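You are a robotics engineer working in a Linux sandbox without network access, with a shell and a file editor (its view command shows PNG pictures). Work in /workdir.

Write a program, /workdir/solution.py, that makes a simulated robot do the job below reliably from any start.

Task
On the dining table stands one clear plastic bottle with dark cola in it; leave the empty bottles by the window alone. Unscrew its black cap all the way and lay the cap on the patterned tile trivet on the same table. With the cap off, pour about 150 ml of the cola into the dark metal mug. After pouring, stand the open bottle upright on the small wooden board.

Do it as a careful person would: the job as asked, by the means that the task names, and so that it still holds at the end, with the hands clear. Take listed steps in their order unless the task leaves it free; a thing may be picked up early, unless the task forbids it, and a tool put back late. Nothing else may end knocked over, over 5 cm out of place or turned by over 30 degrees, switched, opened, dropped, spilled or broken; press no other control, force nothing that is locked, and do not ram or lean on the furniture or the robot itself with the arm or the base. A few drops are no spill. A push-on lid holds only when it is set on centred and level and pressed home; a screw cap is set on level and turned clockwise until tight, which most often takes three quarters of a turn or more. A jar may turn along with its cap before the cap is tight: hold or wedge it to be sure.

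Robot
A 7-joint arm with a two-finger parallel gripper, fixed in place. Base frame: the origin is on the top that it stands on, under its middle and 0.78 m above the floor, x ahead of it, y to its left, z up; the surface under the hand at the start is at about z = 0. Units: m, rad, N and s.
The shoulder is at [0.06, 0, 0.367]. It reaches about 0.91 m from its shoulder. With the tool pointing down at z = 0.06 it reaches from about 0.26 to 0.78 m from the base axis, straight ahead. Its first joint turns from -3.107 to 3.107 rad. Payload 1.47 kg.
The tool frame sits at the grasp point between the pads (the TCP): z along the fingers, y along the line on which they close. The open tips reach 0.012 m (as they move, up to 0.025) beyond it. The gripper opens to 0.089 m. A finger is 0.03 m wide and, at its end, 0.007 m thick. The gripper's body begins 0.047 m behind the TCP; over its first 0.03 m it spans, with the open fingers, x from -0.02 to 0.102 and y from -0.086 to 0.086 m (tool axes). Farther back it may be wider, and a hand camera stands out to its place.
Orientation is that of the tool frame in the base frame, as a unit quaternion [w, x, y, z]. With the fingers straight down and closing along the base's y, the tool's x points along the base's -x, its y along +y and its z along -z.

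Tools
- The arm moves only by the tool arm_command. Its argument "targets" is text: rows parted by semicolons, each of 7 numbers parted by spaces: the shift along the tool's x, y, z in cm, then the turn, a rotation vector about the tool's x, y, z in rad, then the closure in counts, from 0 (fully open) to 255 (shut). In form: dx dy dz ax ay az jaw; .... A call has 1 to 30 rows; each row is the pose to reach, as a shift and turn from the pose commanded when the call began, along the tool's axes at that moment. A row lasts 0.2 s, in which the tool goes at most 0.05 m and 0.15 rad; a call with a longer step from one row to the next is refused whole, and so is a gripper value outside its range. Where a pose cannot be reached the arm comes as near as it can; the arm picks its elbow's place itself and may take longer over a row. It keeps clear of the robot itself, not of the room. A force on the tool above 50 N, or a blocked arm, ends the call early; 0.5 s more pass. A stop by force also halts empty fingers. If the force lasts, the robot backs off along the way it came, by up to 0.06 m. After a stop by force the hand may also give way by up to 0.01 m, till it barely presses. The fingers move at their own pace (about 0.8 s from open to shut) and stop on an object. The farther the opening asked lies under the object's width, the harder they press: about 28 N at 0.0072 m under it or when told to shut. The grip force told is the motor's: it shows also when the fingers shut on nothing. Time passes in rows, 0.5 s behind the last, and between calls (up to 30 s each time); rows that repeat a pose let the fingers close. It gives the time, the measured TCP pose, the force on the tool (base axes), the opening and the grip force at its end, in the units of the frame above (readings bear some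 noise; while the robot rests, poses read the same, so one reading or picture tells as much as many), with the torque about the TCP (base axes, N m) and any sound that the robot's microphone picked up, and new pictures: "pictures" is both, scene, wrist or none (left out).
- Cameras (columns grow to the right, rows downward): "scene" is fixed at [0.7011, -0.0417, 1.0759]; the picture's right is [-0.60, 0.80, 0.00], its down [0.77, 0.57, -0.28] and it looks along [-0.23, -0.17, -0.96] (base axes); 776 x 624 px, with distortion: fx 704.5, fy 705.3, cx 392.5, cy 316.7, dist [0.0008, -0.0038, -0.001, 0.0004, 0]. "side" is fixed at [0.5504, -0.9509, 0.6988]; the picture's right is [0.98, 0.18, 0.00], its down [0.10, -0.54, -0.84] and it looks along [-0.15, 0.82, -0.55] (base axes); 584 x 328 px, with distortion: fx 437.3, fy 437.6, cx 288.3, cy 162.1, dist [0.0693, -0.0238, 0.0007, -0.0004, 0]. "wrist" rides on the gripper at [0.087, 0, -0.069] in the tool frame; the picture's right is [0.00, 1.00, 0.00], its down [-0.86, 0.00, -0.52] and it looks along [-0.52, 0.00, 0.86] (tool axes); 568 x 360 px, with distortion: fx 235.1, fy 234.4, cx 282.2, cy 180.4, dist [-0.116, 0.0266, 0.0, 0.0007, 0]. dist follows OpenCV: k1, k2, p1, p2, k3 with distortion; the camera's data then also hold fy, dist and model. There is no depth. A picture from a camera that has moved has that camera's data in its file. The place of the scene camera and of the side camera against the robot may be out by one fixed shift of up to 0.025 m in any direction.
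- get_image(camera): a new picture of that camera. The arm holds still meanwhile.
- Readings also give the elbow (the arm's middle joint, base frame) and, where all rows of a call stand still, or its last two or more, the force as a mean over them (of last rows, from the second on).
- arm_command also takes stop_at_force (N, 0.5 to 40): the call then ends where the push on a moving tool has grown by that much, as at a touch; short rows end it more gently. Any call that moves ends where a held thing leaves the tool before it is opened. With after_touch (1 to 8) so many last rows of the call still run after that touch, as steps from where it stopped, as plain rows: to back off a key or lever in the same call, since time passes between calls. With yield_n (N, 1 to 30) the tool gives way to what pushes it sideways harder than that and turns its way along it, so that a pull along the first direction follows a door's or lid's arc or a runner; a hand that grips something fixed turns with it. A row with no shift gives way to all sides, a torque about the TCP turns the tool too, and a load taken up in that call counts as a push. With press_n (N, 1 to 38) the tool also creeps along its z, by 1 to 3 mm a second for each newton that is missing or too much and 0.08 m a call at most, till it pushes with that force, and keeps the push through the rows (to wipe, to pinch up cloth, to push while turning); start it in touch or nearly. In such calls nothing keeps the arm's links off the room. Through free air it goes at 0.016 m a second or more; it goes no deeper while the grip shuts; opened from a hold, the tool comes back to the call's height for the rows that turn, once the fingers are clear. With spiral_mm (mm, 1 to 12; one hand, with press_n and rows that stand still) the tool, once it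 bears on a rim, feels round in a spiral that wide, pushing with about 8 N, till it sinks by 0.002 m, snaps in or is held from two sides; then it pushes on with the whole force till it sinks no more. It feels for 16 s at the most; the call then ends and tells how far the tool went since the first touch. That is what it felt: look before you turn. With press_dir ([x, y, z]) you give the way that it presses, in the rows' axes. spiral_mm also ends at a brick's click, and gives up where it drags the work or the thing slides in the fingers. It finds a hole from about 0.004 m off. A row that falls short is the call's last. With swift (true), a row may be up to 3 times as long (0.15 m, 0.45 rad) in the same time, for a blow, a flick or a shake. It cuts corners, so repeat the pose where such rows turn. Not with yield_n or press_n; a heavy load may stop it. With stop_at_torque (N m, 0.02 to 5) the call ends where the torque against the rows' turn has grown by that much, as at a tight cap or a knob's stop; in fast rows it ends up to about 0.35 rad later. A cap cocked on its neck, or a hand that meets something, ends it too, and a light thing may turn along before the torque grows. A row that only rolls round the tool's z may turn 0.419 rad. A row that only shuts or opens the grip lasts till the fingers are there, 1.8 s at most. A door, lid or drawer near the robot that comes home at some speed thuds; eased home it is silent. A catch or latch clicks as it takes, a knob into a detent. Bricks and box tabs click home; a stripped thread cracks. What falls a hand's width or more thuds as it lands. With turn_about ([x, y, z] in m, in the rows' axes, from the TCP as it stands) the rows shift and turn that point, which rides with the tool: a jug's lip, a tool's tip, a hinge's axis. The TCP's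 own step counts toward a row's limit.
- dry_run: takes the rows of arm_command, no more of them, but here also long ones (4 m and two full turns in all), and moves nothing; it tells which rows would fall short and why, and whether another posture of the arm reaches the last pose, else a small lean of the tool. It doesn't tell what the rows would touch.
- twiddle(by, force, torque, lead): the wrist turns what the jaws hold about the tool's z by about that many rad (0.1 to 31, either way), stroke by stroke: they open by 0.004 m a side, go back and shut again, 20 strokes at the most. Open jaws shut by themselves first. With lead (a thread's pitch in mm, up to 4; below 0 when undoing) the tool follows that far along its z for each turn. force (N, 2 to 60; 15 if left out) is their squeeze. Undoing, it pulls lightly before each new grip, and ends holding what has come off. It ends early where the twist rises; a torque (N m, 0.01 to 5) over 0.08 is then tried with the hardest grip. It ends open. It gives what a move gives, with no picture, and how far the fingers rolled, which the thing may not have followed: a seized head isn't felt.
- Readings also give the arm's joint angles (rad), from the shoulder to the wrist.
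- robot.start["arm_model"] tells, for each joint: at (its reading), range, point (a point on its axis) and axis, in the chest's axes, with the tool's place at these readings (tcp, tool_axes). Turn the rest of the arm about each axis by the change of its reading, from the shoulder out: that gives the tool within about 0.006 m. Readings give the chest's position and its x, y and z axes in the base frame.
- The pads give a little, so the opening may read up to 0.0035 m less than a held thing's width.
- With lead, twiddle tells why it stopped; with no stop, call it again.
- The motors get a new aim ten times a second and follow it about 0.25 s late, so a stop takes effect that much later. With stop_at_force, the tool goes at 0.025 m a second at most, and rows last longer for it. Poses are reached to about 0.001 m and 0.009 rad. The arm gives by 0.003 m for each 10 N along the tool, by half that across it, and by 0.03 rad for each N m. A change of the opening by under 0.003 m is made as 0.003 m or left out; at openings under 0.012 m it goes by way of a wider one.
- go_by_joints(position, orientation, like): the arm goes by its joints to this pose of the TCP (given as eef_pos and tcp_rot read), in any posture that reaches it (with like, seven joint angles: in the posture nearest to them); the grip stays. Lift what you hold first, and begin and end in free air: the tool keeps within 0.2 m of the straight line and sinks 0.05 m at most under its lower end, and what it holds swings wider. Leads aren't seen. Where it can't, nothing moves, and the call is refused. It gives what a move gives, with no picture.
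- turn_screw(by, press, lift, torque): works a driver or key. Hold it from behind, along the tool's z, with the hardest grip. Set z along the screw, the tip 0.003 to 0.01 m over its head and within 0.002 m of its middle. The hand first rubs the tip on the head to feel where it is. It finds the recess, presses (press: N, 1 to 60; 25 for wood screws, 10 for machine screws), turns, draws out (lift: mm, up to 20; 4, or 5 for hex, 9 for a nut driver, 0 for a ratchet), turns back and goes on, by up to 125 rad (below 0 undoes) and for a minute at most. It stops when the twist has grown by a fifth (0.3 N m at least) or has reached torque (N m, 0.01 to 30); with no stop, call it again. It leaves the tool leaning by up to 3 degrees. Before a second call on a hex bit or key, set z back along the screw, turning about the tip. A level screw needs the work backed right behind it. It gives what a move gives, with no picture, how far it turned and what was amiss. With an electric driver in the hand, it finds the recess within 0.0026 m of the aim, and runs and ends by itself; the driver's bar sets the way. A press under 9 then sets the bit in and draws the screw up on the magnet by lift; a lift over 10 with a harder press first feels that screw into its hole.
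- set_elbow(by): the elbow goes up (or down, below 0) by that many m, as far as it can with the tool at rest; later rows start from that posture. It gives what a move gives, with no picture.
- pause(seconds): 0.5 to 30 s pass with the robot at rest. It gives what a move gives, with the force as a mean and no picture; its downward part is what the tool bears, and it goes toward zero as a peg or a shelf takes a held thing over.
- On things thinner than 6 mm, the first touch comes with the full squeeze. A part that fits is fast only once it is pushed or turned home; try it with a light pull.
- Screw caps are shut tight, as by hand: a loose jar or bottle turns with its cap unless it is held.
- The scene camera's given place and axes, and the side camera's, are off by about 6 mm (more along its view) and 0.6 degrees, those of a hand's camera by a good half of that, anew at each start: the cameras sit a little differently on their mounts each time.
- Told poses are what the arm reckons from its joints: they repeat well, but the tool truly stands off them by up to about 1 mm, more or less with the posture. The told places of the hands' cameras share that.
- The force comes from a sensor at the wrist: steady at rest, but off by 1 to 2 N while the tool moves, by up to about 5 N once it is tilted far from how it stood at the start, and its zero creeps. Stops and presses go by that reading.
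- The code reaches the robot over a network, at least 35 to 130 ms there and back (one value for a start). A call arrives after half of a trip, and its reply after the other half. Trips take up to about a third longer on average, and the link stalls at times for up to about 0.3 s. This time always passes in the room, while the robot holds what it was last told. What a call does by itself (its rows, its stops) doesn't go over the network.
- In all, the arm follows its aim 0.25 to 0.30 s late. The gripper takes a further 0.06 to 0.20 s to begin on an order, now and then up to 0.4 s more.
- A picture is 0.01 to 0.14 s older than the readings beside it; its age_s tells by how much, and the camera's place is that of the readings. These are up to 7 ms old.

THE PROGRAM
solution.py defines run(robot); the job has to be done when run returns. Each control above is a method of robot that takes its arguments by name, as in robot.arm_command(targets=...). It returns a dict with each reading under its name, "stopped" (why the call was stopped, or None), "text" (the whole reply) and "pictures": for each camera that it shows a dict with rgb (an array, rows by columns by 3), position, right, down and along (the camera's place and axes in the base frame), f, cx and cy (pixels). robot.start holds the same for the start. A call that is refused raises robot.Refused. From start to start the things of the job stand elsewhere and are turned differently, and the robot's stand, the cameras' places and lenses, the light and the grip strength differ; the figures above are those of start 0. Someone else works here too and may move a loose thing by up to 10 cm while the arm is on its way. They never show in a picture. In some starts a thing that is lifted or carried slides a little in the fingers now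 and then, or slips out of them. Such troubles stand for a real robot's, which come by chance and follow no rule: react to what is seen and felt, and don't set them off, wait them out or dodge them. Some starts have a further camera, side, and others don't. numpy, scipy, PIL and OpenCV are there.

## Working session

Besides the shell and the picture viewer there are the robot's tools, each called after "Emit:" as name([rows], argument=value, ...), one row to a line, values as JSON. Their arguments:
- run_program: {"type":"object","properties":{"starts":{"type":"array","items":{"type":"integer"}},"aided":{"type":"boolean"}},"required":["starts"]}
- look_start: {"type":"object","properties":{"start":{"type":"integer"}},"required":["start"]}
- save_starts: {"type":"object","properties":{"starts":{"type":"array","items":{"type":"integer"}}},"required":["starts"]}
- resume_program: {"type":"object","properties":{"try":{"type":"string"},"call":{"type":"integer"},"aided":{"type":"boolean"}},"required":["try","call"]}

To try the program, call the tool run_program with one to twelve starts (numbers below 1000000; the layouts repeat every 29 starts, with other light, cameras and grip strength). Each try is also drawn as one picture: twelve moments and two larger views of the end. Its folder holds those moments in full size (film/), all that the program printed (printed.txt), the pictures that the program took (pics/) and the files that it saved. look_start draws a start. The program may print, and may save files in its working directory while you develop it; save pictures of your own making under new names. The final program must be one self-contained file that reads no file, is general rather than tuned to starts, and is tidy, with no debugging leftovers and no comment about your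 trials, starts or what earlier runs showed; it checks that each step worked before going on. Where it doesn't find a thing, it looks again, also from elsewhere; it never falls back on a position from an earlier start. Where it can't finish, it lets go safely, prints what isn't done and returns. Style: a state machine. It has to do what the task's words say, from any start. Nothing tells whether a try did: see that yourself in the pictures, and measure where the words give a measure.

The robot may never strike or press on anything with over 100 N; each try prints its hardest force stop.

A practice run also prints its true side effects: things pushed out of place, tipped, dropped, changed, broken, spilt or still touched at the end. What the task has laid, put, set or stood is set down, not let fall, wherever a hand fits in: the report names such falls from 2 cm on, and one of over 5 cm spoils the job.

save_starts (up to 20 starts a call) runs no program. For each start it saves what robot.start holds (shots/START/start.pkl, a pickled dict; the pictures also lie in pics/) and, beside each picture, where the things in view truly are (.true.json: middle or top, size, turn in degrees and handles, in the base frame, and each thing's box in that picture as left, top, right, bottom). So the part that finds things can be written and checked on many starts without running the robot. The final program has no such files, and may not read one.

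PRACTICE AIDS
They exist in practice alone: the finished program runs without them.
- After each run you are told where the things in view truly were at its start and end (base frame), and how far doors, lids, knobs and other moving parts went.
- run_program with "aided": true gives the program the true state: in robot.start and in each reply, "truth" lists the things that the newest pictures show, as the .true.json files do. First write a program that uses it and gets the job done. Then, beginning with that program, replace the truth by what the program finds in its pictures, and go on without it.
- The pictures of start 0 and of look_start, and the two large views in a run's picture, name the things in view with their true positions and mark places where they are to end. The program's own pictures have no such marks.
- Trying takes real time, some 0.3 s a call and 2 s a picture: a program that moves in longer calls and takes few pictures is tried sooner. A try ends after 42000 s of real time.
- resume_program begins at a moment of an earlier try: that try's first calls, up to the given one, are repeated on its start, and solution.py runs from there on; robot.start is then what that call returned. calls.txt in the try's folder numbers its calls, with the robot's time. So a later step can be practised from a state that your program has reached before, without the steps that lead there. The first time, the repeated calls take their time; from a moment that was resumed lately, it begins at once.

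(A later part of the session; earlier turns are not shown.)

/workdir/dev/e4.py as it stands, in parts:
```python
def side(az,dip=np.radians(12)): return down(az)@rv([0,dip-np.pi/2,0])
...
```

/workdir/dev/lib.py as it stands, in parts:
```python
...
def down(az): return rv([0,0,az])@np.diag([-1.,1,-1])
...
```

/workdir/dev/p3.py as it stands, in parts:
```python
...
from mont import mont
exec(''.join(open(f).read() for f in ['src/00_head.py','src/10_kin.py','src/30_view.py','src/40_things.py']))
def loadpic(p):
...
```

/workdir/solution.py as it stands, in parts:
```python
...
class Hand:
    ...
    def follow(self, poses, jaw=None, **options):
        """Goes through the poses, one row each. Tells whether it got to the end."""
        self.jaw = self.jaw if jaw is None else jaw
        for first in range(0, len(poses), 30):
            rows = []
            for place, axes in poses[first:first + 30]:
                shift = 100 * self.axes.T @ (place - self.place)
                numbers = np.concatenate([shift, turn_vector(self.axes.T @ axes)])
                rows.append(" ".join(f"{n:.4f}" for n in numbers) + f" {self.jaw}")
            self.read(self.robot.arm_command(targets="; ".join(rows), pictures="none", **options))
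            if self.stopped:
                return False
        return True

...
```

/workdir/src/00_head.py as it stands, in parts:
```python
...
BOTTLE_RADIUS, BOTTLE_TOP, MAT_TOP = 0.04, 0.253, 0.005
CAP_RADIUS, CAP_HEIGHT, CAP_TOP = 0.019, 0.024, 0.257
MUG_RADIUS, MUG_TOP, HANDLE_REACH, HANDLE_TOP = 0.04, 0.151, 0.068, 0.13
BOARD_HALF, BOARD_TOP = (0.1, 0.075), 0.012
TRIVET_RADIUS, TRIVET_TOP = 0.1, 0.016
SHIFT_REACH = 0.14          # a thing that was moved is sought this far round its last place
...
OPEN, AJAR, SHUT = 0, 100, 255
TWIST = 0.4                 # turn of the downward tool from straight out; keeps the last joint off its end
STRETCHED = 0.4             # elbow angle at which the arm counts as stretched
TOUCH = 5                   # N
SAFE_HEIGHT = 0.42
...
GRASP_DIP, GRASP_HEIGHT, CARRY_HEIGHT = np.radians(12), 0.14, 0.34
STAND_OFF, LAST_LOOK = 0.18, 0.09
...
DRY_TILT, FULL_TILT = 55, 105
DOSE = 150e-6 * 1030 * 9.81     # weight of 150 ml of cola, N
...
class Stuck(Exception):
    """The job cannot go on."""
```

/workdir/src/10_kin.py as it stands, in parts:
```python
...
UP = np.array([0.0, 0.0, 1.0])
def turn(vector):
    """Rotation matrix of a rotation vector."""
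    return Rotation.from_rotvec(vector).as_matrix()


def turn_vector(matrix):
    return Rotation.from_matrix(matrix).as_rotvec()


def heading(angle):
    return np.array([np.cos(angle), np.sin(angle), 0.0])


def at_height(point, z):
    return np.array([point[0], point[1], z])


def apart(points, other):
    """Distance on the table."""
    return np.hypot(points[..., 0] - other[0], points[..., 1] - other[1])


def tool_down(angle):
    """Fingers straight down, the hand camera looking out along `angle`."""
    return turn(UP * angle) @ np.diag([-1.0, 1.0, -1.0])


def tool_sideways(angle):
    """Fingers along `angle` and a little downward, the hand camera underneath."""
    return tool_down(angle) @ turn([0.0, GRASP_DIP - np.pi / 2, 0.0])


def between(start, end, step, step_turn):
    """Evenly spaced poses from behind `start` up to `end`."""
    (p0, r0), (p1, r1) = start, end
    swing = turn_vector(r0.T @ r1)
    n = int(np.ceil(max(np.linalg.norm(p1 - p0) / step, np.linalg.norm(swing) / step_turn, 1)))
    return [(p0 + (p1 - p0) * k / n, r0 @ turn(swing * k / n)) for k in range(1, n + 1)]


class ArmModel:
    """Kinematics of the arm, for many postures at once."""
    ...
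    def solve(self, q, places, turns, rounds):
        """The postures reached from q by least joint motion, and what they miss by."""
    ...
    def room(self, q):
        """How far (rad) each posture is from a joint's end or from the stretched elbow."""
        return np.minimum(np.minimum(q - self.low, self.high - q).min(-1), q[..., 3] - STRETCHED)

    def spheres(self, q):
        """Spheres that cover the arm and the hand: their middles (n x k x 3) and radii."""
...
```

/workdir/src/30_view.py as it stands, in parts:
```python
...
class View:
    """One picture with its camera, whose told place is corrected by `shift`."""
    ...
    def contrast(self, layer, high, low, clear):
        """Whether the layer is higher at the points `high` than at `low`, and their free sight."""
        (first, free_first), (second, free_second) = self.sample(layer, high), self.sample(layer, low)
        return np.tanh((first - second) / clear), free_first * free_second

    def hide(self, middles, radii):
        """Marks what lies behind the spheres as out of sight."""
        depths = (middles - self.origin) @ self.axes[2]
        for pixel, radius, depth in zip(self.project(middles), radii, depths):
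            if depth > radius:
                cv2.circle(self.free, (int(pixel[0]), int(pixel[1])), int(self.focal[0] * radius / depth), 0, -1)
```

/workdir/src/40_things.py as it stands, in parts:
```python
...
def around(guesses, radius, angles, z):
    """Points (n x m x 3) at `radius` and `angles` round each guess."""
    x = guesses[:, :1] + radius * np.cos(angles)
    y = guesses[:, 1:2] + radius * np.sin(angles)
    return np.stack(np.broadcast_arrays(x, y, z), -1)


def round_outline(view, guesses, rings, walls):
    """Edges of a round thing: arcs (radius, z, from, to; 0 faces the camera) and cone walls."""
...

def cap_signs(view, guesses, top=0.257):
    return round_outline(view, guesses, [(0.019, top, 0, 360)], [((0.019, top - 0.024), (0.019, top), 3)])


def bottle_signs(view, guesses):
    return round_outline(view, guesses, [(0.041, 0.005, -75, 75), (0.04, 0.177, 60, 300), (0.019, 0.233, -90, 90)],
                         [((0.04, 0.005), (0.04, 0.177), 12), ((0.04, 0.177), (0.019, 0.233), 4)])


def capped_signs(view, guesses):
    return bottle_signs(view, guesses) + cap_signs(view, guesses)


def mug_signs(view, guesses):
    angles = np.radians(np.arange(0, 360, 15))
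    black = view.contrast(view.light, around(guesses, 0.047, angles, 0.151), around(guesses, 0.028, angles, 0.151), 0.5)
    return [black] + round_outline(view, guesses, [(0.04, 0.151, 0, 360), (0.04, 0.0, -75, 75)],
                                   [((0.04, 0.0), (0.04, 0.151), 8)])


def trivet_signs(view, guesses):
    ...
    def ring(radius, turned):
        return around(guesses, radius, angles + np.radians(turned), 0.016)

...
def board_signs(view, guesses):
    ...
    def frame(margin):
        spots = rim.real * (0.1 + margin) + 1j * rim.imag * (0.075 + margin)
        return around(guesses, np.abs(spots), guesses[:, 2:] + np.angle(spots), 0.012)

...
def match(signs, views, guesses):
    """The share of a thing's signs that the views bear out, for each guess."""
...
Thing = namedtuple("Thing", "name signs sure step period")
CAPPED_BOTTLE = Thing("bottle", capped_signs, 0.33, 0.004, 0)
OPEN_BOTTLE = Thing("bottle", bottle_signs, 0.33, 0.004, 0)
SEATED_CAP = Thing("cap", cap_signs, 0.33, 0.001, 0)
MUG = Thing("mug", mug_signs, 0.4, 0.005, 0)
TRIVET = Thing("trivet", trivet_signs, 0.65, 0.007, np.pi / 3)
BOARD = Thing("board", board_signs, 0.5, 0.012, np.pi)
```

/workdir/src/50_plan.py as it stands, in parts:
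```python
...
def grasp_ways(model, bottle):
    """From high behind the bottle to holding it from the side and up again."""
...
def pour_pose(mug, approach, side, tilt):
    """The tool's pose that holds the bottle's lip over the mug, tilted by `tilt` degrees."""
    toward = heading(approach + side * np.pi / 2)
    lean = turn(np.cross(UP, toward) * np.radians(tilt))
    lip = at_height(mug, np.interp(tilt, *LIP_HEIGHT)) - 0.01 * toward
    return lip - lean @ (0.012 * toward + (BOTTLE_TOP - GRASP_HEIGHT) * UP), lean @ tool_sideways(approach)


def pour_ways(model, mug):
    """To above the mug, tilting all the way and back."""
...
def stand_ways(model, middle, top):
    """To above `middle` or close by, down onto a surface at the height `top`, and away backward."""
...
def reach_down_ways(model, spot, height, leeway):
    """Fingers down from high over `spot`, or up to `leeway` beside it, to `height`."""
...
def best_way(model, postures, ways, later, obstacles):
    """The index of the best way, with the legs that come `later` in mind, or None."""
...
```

```bash
cd /workdir; python3 - <<'E'
s=open('src/10_kin.py').read()
s=s.replace('''        """How far (rad) each posture is from a joint's end or from the stretched elbow."""
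        return np.minimum(np.minimum(q - self.low, self.high - q).min(-1), q[..., 3] - STRETCHED)
''','''        """How far (rad) each posture is from a joint's end, a stretched elbow or leaning far back."""
        return np.column_stack([q - self.low, self.high - q, q[:, 3] - STRETCHED, q[:, 1] + LEANED_BACK]).min(1)

    def downward(self, place, twist):
        """The posture with the tool at `place`, pointing down, turned by `twist` from straight out."""
        bearing = self.bearing(place)
        seed = [bearing, 0.4, 0.0, 1.5, 0.0, 1.2, np.pi - twist]
        return self.solve(np.array([seed]), place[None], tool_down(bearing + twist)[None], 30)[0][0]

    def sideways(self, place, axes, side):
        """The posture for a level tool that points to the left (side 1) or right (-1) of straight out."""
        seed = [self.bearing(place) - 0.1 * side, 0.1, 0.0, 2.0, 2.0 * side, 1.1, 0.7 * side]
        return self.solve(np.array([seed]), place[None], axes[None], 30)[0][0]
''')
open('src/10_kin.py','w').write(s.rstrip()+'\n\n\n')
s=open('src/00_head.py').read()
s=s.replace("STRETCHED = 0.4             # elbow angle at which the arm counts as stretched","STRETCHED, LEANED_BACK = 0.4, 0.9   # elbow and shoulder angles to stay away from")
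open('src/00_head.py','w').write(s)
E
cat > src/20_hand.py <<'E'
# ------------------------------------------------------------------ the robot


class Hand:
    """The robot's controls, in absolute poses, with its latest readings."""

    def __init__(self, robot):
        self.robot = robot
        self.model = ArmModel(robot.start)
        self.jaw = OPEN
        self.read(robot.start)

    def read(self, reply):
        w, x, y, z = reply["tcp_rot"]
        self.place = np.array(reply["eef_pos"])
        self.axes = Rotation.from_quat([x, y, z, w]).as_matrix()
        self.joints = np.array(reply["joint angles"])
        self.force = np.array(reply.get("mean force", reply["ft_force"]))
        self.opening = reply["grip_width"]
        self.time = reply["time"]
        self.stopped = reply["stopped"]

    def follow(self, poses, **options):
        """Goes through the poses, one row each. Tells whether it got to the end."""
        for first in range(0, len(poses), 30):
            rows = []
            for place, axes in poses[first:first + 30]:
                shift = 100 * self.axes.T @ (place - self.place)
                numbers = np.concatenate([shift, turn_vector(self.axes.T @ axes)])
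                rows.append(" ".join(f"{n:.4f}" for n in numbers) + f" {self.jaw}")
            self.read(self.robot.arm_command(targets="; ".join(rows), pictures="none", **options))
            if self.stopped:
                return False
        return True

    def move(self, place=None, axes=None, step=0.03, rest=0, **options):
        """A straight move, `step` m a row at most, then `rest` rows still."""
        goal = (self.place if place is None else place, self.axes if axes is None else axes)
        return self.follow(between((self.place, self.axes), goal, step, 4 * step) + [goal] * rest, **options)

    def rise(self, height, step=0.03):
        return self.place[2] > height or self.move(at_height(self.place, height), step=step)

    def roll(self, angle, **options):
        """Turns the tool about its fingers; below 0 is the way that undoes a cap."""
        angles = np.linspace(0, angle, int(np.ceil(abs(angle) / 0.4)) + 1)[1:]
        return self.follow([(self.place, self.axes @ turn(UP * each)) for each in angles], **options)

    def grip(self, jaw):
        self.jaw = jaw
        self.move()

    def holds(self, width):
        return self.jaw == SHUT and abs(self.opening - width) < 0.006

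    def swing(self, place, axes, like):
        """Goes to a pose by the joints, in the posture nearest to `like`."""
        x, y, z, w = Rotation.from_matrix(axes).as_quat().tolist()
        self.read(self.robot.go_by_joints(position=place.tolist(), orientation=[w, x, y, z], like=like.tolist()))
        if self.stopped:
            raise Stuck(f"the arm was stopped on its way ({self.stopped})")

    def hover(self, place, twist=TWIST):
        self.swing(place, tool_down(self.model.bearing(place) + twist), self.model.downward(place, twist))

    def weigh(self, seconds=1.0):
        """The downward force on the tool at rest."""
        self.read(self.robot.pause(seconds=seconds))
        return -self.force[2]

    def touch_down(self, lowest):
        """Sinks gently till it has met something twice at one height. False if it got to `lowest`."""
        target, before = at_height(self.place, lowest), np.inf
        while not self.move(target, step=0.002, stop_at_force=TOUCH):
            if before - self.place[2] < 0.002:
                return True
            before = self.place[2]
        return False


class Eyes:
    """The two cameras that are used. `mount` corrects the hand camera's place, in the tool's axes."""

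    def __init__(self, hand):
        self.hand = hand
        self.mount = np.zeros(3)

    def picture(self, camera):
        return self.hand.robot.get_image(camera=camera)["pictures"][camera]

    def wrist(self):
        return View(self.picture("wrist"), self.hand.axes @ self.mount)

    def scene(self):
        view = View(self.picture("scene"))
        middles, radii = self.hand.model.spheres(self.hand.joints[None])
        view.hide(middles[0], radii)
        return view


E
python3 - <<'E'
s=open('/workdir/src/40_things.py').read()
s=s.replace('''def cap_signs(view, guesses, top=0.257):
    return round_outline(view, guesses, [(0.019, top, 0, 360)], [((0.019, top - 0.024), (0.019, top), 3)])


def bottle_signs(view, guesses):
    return round_outline(view, guesses, [(0.041, 0.005, -75, 75), (0.04, 0.177, 60, 300), (0.019, 0.233, -90, 90)],
                         [((0.04, 0.005), (0.04, 0.177), 12), ((0.04, 0.177), (0.019, 0.233), 4)])


def capped_signs(view, guesses):
    return bottle_signs(view, guesses) + cap_signs(view, guesses)


def mug_signs(view, guesses):
    angles = np.radians(np.arange(0, 360, 15))
    black = view.contrast(view.light, around(guesses, 0.047, angles, 0.151), around(guesses, 0.028, angles, 0.151), 0.5)
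    return [black] + round_outline(view, guesses, [(0.04, 0.151, 0, 360), (0.04, 0.0, -75, 75)],
                                   [((0.04, 0.0), (0.04, 0.151), 8)])
''','''def dark_disc(view, guesses, inner, outer, z, clear):
    angles = np.radians(np.arange(0, 360, 15))
    return [view.contrast(view.light, around(guesses, outer, angles, z), around(guesses, inner, angles, z), clear)]


def bottle_signs(view, guesses):
    foot, shoulder, collar = (BOTTLE_RADIUS, MAT_TOP), (BOTTLE_RADIUS, 0.177), (CAP_RADIUS, CAP_TOP - CAP_HEIGHT)
    return round_outline(view, guesses, [(*foot, -75, 75), (*shoulder, 60, 300), (*collar, -90, 90)],
                         [(foot, shoulder, 12), (shoulder, collar, 4)])


def capped_signs(view, guesses):
    skirt, top = (CAP_RADIUS, CAP_TOP - CAP_HEIGHT), (CAP_RADIUS, CAP_TOP)
    return bottle_signs(view, guesses) + round_outline(view, guesses, [(*top, 0, 360)], [(skirt, top, 3)])


def cap_signs(view, guesses):
    return dark_disc(view, guesses, 0.012, 0.03, 0.026, 1.0)


def mug_signs(view, guesses):
    foot, rim = (MUG_RADIUS, 0.0), (MUG_RADIUS, MUG_TOP)
    return (dark_disc(view, guesses, 0.028, 0.047, MUG_TOP, 0.5)
            + round_outline(view, guesses, [(*rim, 0, 360), (*foot, -75, 75)], [(foot, rim, 8)]))
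''')
s=s.replace('SEATED_CAP = Thing("cap", cap_signs, 0.33, 0.001, 0)','CAP = Thing("cap", cap_signs, 0.6, 0.004, 0)')
s=s.replace("np.radians(turned), 0.016)","np.radians(turned), TRIVET_TOP)").replace("rim.real * (0.1 + margin) + 1j * rim.imag * (0.075 + margin)","rim.real * (BOARD_HALF[0] + margin) + 1j * rim.imag * (BOARD_HALF[1] + margin)").replace("np.angle(spots), 0.012)","np.angle(spots), BOARD_TOP)")
open('/workdir/src/40_things.py','w').write('\n\n'+s)
E
cat > src/60_job.py <<'E'


# ------------------------------------------------------------------ the job


class Job:
    """The state machine. Each state is a method that returns the next state, or None at the end."""

    def __init__(self, robot):
        self.hand = Hand(robot)
        self.model = self.hand.model
        self.eyes = Eyes(self.hand)
        scene = View(robot.start["pictures"]["scene"])
        self.middle = scene.origin - scene.axes[2] * scene.origin[2] / scene.axes[2, 2]
        self.spots = {}         # name -> (x, y, yaw)
        self.scene_error = {}   # name -> how far beside its place the scene camera shows the thing
        self.missed = 0         # surveys in a row that did not show everything
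        self.zero = np.zeros(3)
        self.push = 25
        self.weight = 0.0
        self.poured = 0.0
        self.cap_off = self.cap_laid = self.bottle_stood = False

    def run(self):
        state, visits = self.survey, Counter()
        try:
            while state:
                name = state.__name__
                visits[name] += 1
                if visits[name] > (12 if name == "survey" else 5):
                    raise Stuck(f"the step {name} keeps failing")
                print(f"{self.hand.time:6.1f} s  {name}")
                state = state()
        except (Stuck, self.hand.robot.Refused) as trouble:
            print("Giving up:", trouble)
            self.let_go()
        print("Not done: " + ", ".join(self.to_do()) if self.to_do() else "Done.")

    def to_do(self):
        steps = {"unscrew the cap": self.cap_off, "lay the cap on the trivet": self.cap_laid,
                 "pour 150 ml into the mug": self.poured > 0.9 * DOSE,
                 "stand the bottle on the board": self.bottle_stood}
        return [step for step, done in steps.items() if not done]

    # ---- looking

    def seek(self, thing, views):
        """Finds a thing round its last place, or anywhere if that is not known."""
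        near, reach = (self.spots[thing.name], SHIFT_REACH) if thing.name in self.spots else (self.middle, 0.6)
        spot = find(thing, views, near, reach, self.look_alike(thing))
        if spot is not None:
            self.spots[thing.name] = spot
        return spot is not None

    def look_alike(self, thing):
        """The place of the thing that `thing` could be mistaken for."""
        return self.spots.get({"bottle": "mug", "mug": "bottle"}.get(thing.name))

    def match_cameras(self, thing, pairs):
        """Learns the scene camera's error at a thing from pictures of both cameras."""
        spot, errors = self.spots[thing.name], []
        for wrist, scene in pairs:
            true, shown = find(thing, [wrist], spot, 0.03), find(thing, [scene], spot, 0.07)
            if true is not None and shown is not None:
                errors.append((shown - true) * [1, 1, 0])
        if errors:
            self.scene_error[thing.name] = np.mean(errors, 0)

    def has_moved(self, thing):
        """Looks with the scene camera whether someone has moved the thing, and notes where to."""
        if thing.name not in self.scene_error:
            return False
        spot, error = self.spots[thing.name], self.scene_error[thing.name]
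        shown = find(thing, [self.eyes.scene()], spot + error, SHIFT_REACH)
        if shown is None or apart(shown - error, spot) < 0.008:
            return False
        self.spots[thing.name] = shown - error
        return True

    def obstacles(self):
        mug, base = self.spots["mug"], self.model.shoulder
        return [(mug, MUG_RADIUS, MUG_TOP), (mug, HANDLE_REACH, HANDLE_TOP), (base, 0.09, 0.45), (base, 0.2, 0.1)]

    def choose(self, ways, later=()):
        """The best of the ways from the present posture, or None."""
        best = best_way(self.model, np.tile(self.hand.joints, (len(ways), 1)), ways, later, self.obstacles())
        return None if best is None else ways[best]

    def survey(self):
        """Looks the table over with empty fingers, and takes up the first step that is not done."""
        self.hand.rise(0.33)
        aside, radius = [(0.0, 0.36), (0.4, 0.46), (-0.4, 0.46)][self.missed % 3]
        pairs = []
        for bearing in self.model.bearing(self.middle) + aside + np.array([0.45, -0.15, -0.75]):
            self.hand.hover(at_height(self.model.shoulder, 0.5) + radius * heading(bearing))
            pairs.append((self.eyes.wrist(), self.eyes.scene()))
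        things = [OPEN_BOTTLE if self.cap_off else CAPPED_BOTTLE, MUG, BOARD, TRIVET] + [CAP] * self.cap_off
        lost = [thing.name for thing in things if not self.seek(thing, [wrist for wrist, _ in pairs])]
        self.missed = self.missed + 1 if lost else 0
        if self.missed > 3:
            raise Stuck("cannot find the " + ", ".join(lost))
        if lost:
            self.spots = {name: spot for name, spot in self.spots.items() if name not in lost}
            return self.survey
        for thing in (MUG, BOARD):
            self.match_cameras(thing, pairs)
        if not self.cap_off:
            return self.grip_cap
        self.cap_laid = apart(self.spots["cap"], self.spots["trivet"]) < TRIVET_RADIUS - 2 * CAP_RADIUS
        self.bottle_stood = on_board(self.spots["bottle"], self.spots["board"])
        if not self.cap_laid:
            return self.fetch_cap
        return self.grip_bottle if self.to_do() else None

    # ---- the cap

    def grip_cap(self):
        """Sights the cap from two opposite sides, which cancels the camera's error, and takes hold."""
        hand, spot = self.hand, self.spots["bottle"]
        hand.hover(at_height(spot, CAP_TOP + 0.048), TWIST + np.pi)
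        first = find(CAPPED_BOTTLE, [self.eyes.wrist()], spot, 0.04)
        for _ in range(2):
            hand.roll(np.pi / 2)
        second = find(CAPPED_BOTTLE, [self.eyes.wrist()], spot, 0.04)
        if first is None or second is None or apart(first, second) > 0.025:
            return self.survey
        self.eyes.mount += hand.axes.T @ (first - second) / 2
        self.spots["bottle"] = (first + second) / 2
        hand.move(at_height(self.spots["bottle"], hand.place[2]), self.upright())
        hand.weigh()
        self.zero = hand.force
        if hand.move(at_height(self.spots["bottle"], CAP_TOP), step=0.005, stop_at_force=2 * TOUCH):
            hand.grip(SHUT)
            if hand.holds(2 * CAP_RADIUS):
                return self.loosen_cap
        hand.grip(OPEN)
        return self.survey

    def upright(self):
        """The tool's present turn, with the fingers exactly down."""
        return tool_down(np.arctan2(-self.hand.axes[1, 0], -self.hand.axes[0, 0]))

    def press_centred(self, push):
        """Pushes the bottle down, giving way sideways till it stands flat on its whole foot."""
        hand = self.hand
        for _ in range(10):
            aim = (hand.place + self.spots["bottle"]) / 2 + 0.0002 * (hand.force - self.zero)
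            hand.move(at_height(aim, hand.place[2]), self.upright(), rest=2, press_n=push)
            felt = hand.force - self.zero
            if np.hypot(felt[0], felt[1]) < 1.5 and abs(felt[2] - push) < 3:
                break

    def loosen_cap(self):
        """Breaks the cap loose while the push holds the bottle fast on its mat."""
        self.press_centred(self.push)
        for _ in range(2):
            self.hand.roll(-0.35)
        self.press_centred(3)
        return self.unscrew_cap

    def unscrew_cap(self):
        """Turns the cap well past the end of its thread, then tries whether it lifts off."""
        hand = self.hand
        for _ in range(4):
            if hand.joints[6] < -0.9:
                hand.grip(AJAR)
                for _ in range(2):
                    hand.roll(2.0)
                hand.grip(SHUT)
            hand.move(at_height(self.spots["bottle"], hand.place[2] + 0.0003), self.upright())
            hand.roll(-1.8, press_n=3)
        seat = hand.place
        hand.move(seat + 0.01 * UP, step=0.005)
        if not hand.holds(2 * CAP_RADIUS) or hand.weigh() + self.zero[2] > 2:
            hand.move(seat, step=0.003)
            hand.grip(OPEN)
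            self.push = 35
            return self.survey
        self.cap_off = True
        return self.lay_cap

    def lay_cap(self):
        hand = self.hand
        hand.rise(0.3, step=0.01)
        way = self.choose(reach_down_ways(self.model, self.spots["trivet"], 0.037, 0.03))
        if way is None:
            raise Stuck("cannot reach the trivet")
        (high, axes), (low, _) = way.poses
        aimed = self.spots["trivet"]
        for height in (high[2], 0.15):
            hand.move(at_height(low, height), axes)
            self.seek(TRIVET, [self.eyes.wrist()])
            if apart(self.spots["trivet"], aimed) > 0.02:
                return self.lay_cap
        hand.move(low + 0.03 * UP)
        hand.touch_down(low[2] - 0.012)
        hand.grip(OPEN)
        self.spots["cap"] = at_height(low, 0)
        return self.survey

    def fetch_cap(self):
        raise Stuck("the cap is not on the trivet")

    # ---- the bottle

    def grip_bottle(self):
        """Comes at the bottle from the side that suits pouring and setting down, and lifts it."""
        hand, model, spot = self.hand, self.model, self.spots["bottle"]
        ways = grasp_ways(model, spot)
        postures = np.array([model.sideways(*way.poses[0], np.sign(way.choice)) for way in ways])
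        later = [pour_ways(model, self.spots["mug"]), stand_ways(model, self.spots["board"], BOARD_TOP)]
        best = best_way(model, postures, ways, later, self.obstacles() + [(self.spots["cap"], 0.03, 0.04)])
        if best is None:
            raise Stuck("cannot reach the bottle from the side")
        high, (behind, axes), (hold, _), _ = ways[best].poses
        hand.swing(*high, postures[best])
        for back in (STAND_OFF, LAST_LOOK):
            hand.move(hold - back * axes[:, 2], axes)
            seen = find(OPEN_BOTTLE, [self.eyes.wrist()], spot, 0.04)
            if seen is None or apart(seen, spot) > 0.02:
                return self.back_off
            hold = hold + axes[:, 1] * (axes[:, 1] @ (seen - hold))
        hand.move(hold - 0.05 * axes[:, 2], axes)
        if not hand.move(hold - 0.004 * axes[:, 2], axes, step=0.005, stop_at_force=2 * TOUCH):
            return self.back_off
        empty = hand.weigh()
        hand.grip(SHUT)
        if not hand.holds(2 * BOTTLE_RADIUS):
            return self.back_off
        hand.rise(GRASP_HEIGHT + 0.015, step=0.005)
        self.weight = hand.weigh() - empty
        hand.rise(CARRY_HEIGHT, step=0.02)
        if not hand.holds(2 * BOTTLE_RADIUS):
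            return self.back_off
        return self.stand_bottle if self.poured > 0.9 * DOSE else self.pour

    def back_off(self):
        """Opens the level hand, draws it back and takes it up."""
        hand = self.hand
        hand.grip(OPEN)
        hand.move(hand.place - LAST_LOOK * hand.axes[:, 2], step=0.015)
        hand.rise(SAFE_HEIGHT)
        return self.survey

    def tilt(self, way, first, last):
        """Tilts the bottle over the mug from one angle to another, in degrees."""
        angles = np.linspace(first, last, int(np.ceil(abs(last - first) / 3.5)) + 1)[1:]
        self.hand.follow([pour_pose(*way.choice, angle) for angle in angles])

    def pour(self):
        hand = self.hand
        self.has_moved(MUG)
        way = self.choose(pour_ways(self.model, self.spots["mug"]),
                          [stand_ways(self.model, self.spots["board"], BOARD_TOP)])
        if way is None:
            return self.put_back
        hand.move(*way.poses[0], step=0.02)
        self.tilt(way, 0, DRY_TILT)
        tilt = DRY_TILT if self.has_moved(MUG) else self.dose(way)
        self.tilt(way, tilt, 0)
        if not hand.holds(2 * BOTTLE_RADIUS):
            return self.back_off
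        return self.stand_bottle if self.poured > 0.9 * DOSE else self.pour

    def dose(self, way):
        """Pours what is missing, by weight. Gives the tilt at which it ends, with the flow stopped.

        The sensor's zero creeps and depends on the tilt, so the bottle is weighed shortly before the
        flow begins and again, at that same tilt, after it.
        """
        hand, wanted = self.hand, DOSE - self.poured
        readings = [(DRY_TILT, hand.weigh(0.5))]
        tilt, lost, rate = DRY_TILT, 0.0, 0.0
        while lost + 1.5 * rate < wanted and tilt < FULL_TILT and hand.holds(2 * BOTTLE_RADIUS):
            if lost < 0.3:
                rest, full = readings[-4:][0]
            then = hand.time
            if lost < 0.3 or rate < 0.05 + 0.08 * (wanted - lost):
                step = 1.5 if lost < 0.3 else 1.0
                self.tilt(way, tilt, tilt + step)
                tilt += step
            readings.append((tilt, hand.weigh(0.5)))
            lost, rate = full - readings[-1][1], (readings[-2][1] - readings[-1][1]) / (hand.time - then)
        self.tilt(way, tilt, rest)
        self.poured += full - hand.weigh()
        print(f"          poured {150 * self.poured / DOSE:.0f} ml")
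        return rest

    def stand_bottle(self):
        hand = self.hand
        self.has_moved(BOARD)
        way = self.choose(stand_ways(self.model, self.spots["board"], BOARD_TOP))
        if way is None:
            return self.put_back
        hand.move(*way.poses[0], step=0.02)
        if self.has_moved(BOARD) or self.has_moved(MUG):
            return self.stand_bottle
        return self.set_down(way)

    def put_back(self):
        """Stands the bottle where it was, to take it again from a better side."""
        way = self.choose(stand_ways(self.model, self.spots["bottle"], MAT_TOP))
        if way is None:
            raise Stuck("cannot set the bottle down")
        self.hand.move(*way.poses[0], step=0.02)
        return self.set_down(way)

    def set_down(self, way):
        hand, (stand, axes) = self.hand, way.poses[1]
        hand.move(stand + 0.04 * UP, axes, step=0.02)
        if not hand.touch_down(stand[2] - 0.03) and hand.holds(2 * BOTTLE_RADIUS):
            raise Stuck("the bottle meets nothing to stand on")
        self.spots["bottle"] = at_height(stand, 0)
        return self.back_off

    def let_go(self):
        pass


def on_board(spot, board):
    offset = turn(-UP * board[2]) @ (spot - board)
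    return all(np.abs(offset[:2]) < np.array(BOARD_HALF) - BOTTLE_RADIUS)


def run(robot):
    Job(robot).run()
E
cat > dev/dbg.py <<'E'


# ---- dev only
np.set_printoptions(precision=4, suppress=True, linewidth=200)
_find = find
def find(thing, views, near, reach, taken=None):
    g = _find(thing._replace(sure=-9), views, near, reach, taken); s = match(thing.signs, views, g[None])[0]
    print('      find', thing.name, len(views), 'reach', reach, g, '%.2f' % s, 'd=%.3f' % apart(g, near), '' if s >= thing.sure else 'MISS')
    return g if s >= thing.sure else None
_read = Hand.read
def _rd(self, reply):
    _read(self, reply); self.n = getattr(self, 'n', -1) + 1
    import sys as _s
    f = _s._getframe(1); names = []
    while f and len(names) < 5 and f.f_code.co_name != 'run': names.append(f.f_code.co_name); f = f.f_back
    print('   .', self.time, '<'.join(n for n in names if n not in ('follow',)), self.place, 'F', self.force, 'M', reply['moment'], 'w', self.opening, reply['grasp_force'], 'q', self.joints.round(2), self.stopped or '', reply.get('sound') or '')
Hand.read = _rd
_tilt = Job.tilt
def _tl(self, way, a, b):
    _tilt(self, way, a, b); print('      tilt %.1f -> %.1f' % (b, np.degrees(np.arccos((self.hand.axes @ tool_sideways(0).T @ UP)[2]))))
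Job.tilt = _tl
_bo = Job.back_off
def back_off(self):
    _r = self.hand.rise
    def rise(*a, **k):
        self.eyes.picture('wrist'); print('      LEVELPIC mount', self.eyes.mount, 'spot', self.spots.get('bottle'), 'weight', self.weight); self.hand.rise = _r; return _r(*a, **k)
    self.hand.rise = rise
    return _bo(self)
Job.back_off = back_off
E
cat > dev/build.sh <<'E'
#!/bin/bash
cd /workdir; cat src/*.py > solution.py; for f in "$@"; do cat dev/$f.py >> solution.py; done; python3 -c "import ast;ast.parse(open('solution.py').read())"
E
chmod +x dev/build.sh; dev/build.sh dbg; python3 -m pyflakes solution.py 2>&1 | head
```

```text
python3.13: No module named pyflakes
```

Emit:
run_program(starts=[1])

```text
start 1: the program ran to its end; ended at 219 s after 152 calls; force stops 0; side effects: none; picture: runs/012_start1/film.png
truly, at the start (base frame, m): soda bottle middle [0.693, 0.127, 0.129], turned 45.0 degrees; middle pewter measure middle [0.502, 0.329, 0.075], turned 144.0 degrees; small board middle [0.396, 0.452, 0.006], turned 45.0 degrees; lid middle [0.693, 0.127, 0.245], turned 45.0 degrees
truly, at the end (base frame, m): soda bottle middle [0.385, 0.476, 0.136], turned 107.0 degrees; middle pewter measure middle [0.502, 0.329, 0.075], turned 144.0 degrees; small board middle [0.396, 0.452, 0.006], turned 45.0 degrees
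down<set_down<stand_bottle [0.3825 0.4704 0.1486] F [ 1.4  1.1 -3.8] M [0.11, -0.02, 0.04] w 0.0796 27.6 q [0.37 0.62 0.36 2.27 2.37 1.02 0.04] stopped in row 3: the force on the tool changed by as much as was asked; the commanded pose now lies on the row's line, as far along as the tool got 
 205.1 s  back_off
   . 206.1 move<grip<back_off<back_off [0.3825 0.4705 0.1487] F [ 0.95  0.83 -1.55] M [0.12, -0.01, 0.09] w 0.0887 0.1 q [0.37 0.62 0.36 2.27 2.36 1.02 0.04]  
   . 208.0 move<back_off<back_off [0.368  0.3834 0.1672] F [ 0.8  0.7 -0.7] M [0.08, 0.01, 0.1] w 0.0887 0.1 q [0.23 0.44 0.31 2.52 2.22 1.14 0.08]  
      LEVELPIC mount [ 0.0029 -0.0034 -0.    ] spot [0.3821 0.4695 0.    ] weight 7.5600000000000005
   . 211.4 move<rise<rise<back_off [0.3684 0.3819 0.419 ] F [ 0.8  0.9 -0.6] M [0.05, 0.01, 0.08] w 0.0887 0.0 q [ 0.26 -0.39  0.35  2.58  1.97  0.92  0.92]  
 211.4 s  survey
   . 214.5 swing<hover<survey [0.3022 0.2667 0.4989] F [-0.4  1.  -0.4] M [-0.13, -0.05, -0.03] w 0.0887 0.1 q [ 0.8  -0.37  0.02  1.91  0.01  1.6   2.73]  
   . 217.2 swing<hover<survey [0.4102 0.0842 0.5003] F [ 0.5  0.5 -0.3] M [-0.07, 0.07, -0.01] w 0.0887 0.0 q [ 0.23 -0.37  0.    1.91  0.    1.6   2.74]  
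   . 219.1 swing<hover<survey [ 0.3955 -0.1297  0.4999] F [ 0.3  0.5 -0.2] M [-0.07, 0.04, -0.02] w 0.0887 0.0 q [-0.38 -0.36  0.    1.9   0.    1.61  2.74]  
      find bottle 3 reach 0.14 [0.3837 0.4781 0.    ] 0.54 d=0.009 
      find mug 3 reach 0.14 [0.515 0.323 0.   ] 0.76 d=0.000 
      find board 3 reach 0.14 [0.3919 0.452  0.8029] 0.71 d=0.000 
      find trivet 3 reach 0.14 [0.3238 0.0695 0.1134] 0.90 d=0.000 
      find cap 3 reach 0.14 [0.3462 0.0693 0.    ] 0.70 d=0.000 
      find mug 1 reach 0.03 [0.5177 0.3195 0.    ] 0.81 d=0.004 
      find mug 1 reach 0.07 [0.5175 0.31   0.    ] 0.82 d=0.013 
      find mug 1 reach 0.03 [0.5152 0.323  0.    ] 0.80 d=0.000 
      find mug 1 reach 0.07 [0.5175 0.31   0.    ] 0.82 d=0.013 
      find mug 1 reach 0.03 [0.5135 0.3295 0.    ] 0.77 d=0.007 
      find mug 1 reach 0.07 [0.5175 0.31   0.    ] 0.82 d=0.013 
      find board 1 reach 0.03 [0.3973 0.4514 0.7505] 0.75 d=0.005 
      find board 1 reach 0.07 [0.3963 0.4444 0.7505] 0.62 d=0.009 
      find board 1 reach 0.03 [0.3913 0.4502 0.8116] 0.74 d=0.002 
      find board 1 reach 0.07 [0.3975 0.4444 0.7854] 0.84 d=0.009 
      find board 1 reach 0.03 [0.3895 0.4538 0.7941] 0.75 d=0.003 
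      find board 1 reach 0.07 [0.3969 0.4444 0.7767] 0.83 d=0.009 
Done.
```

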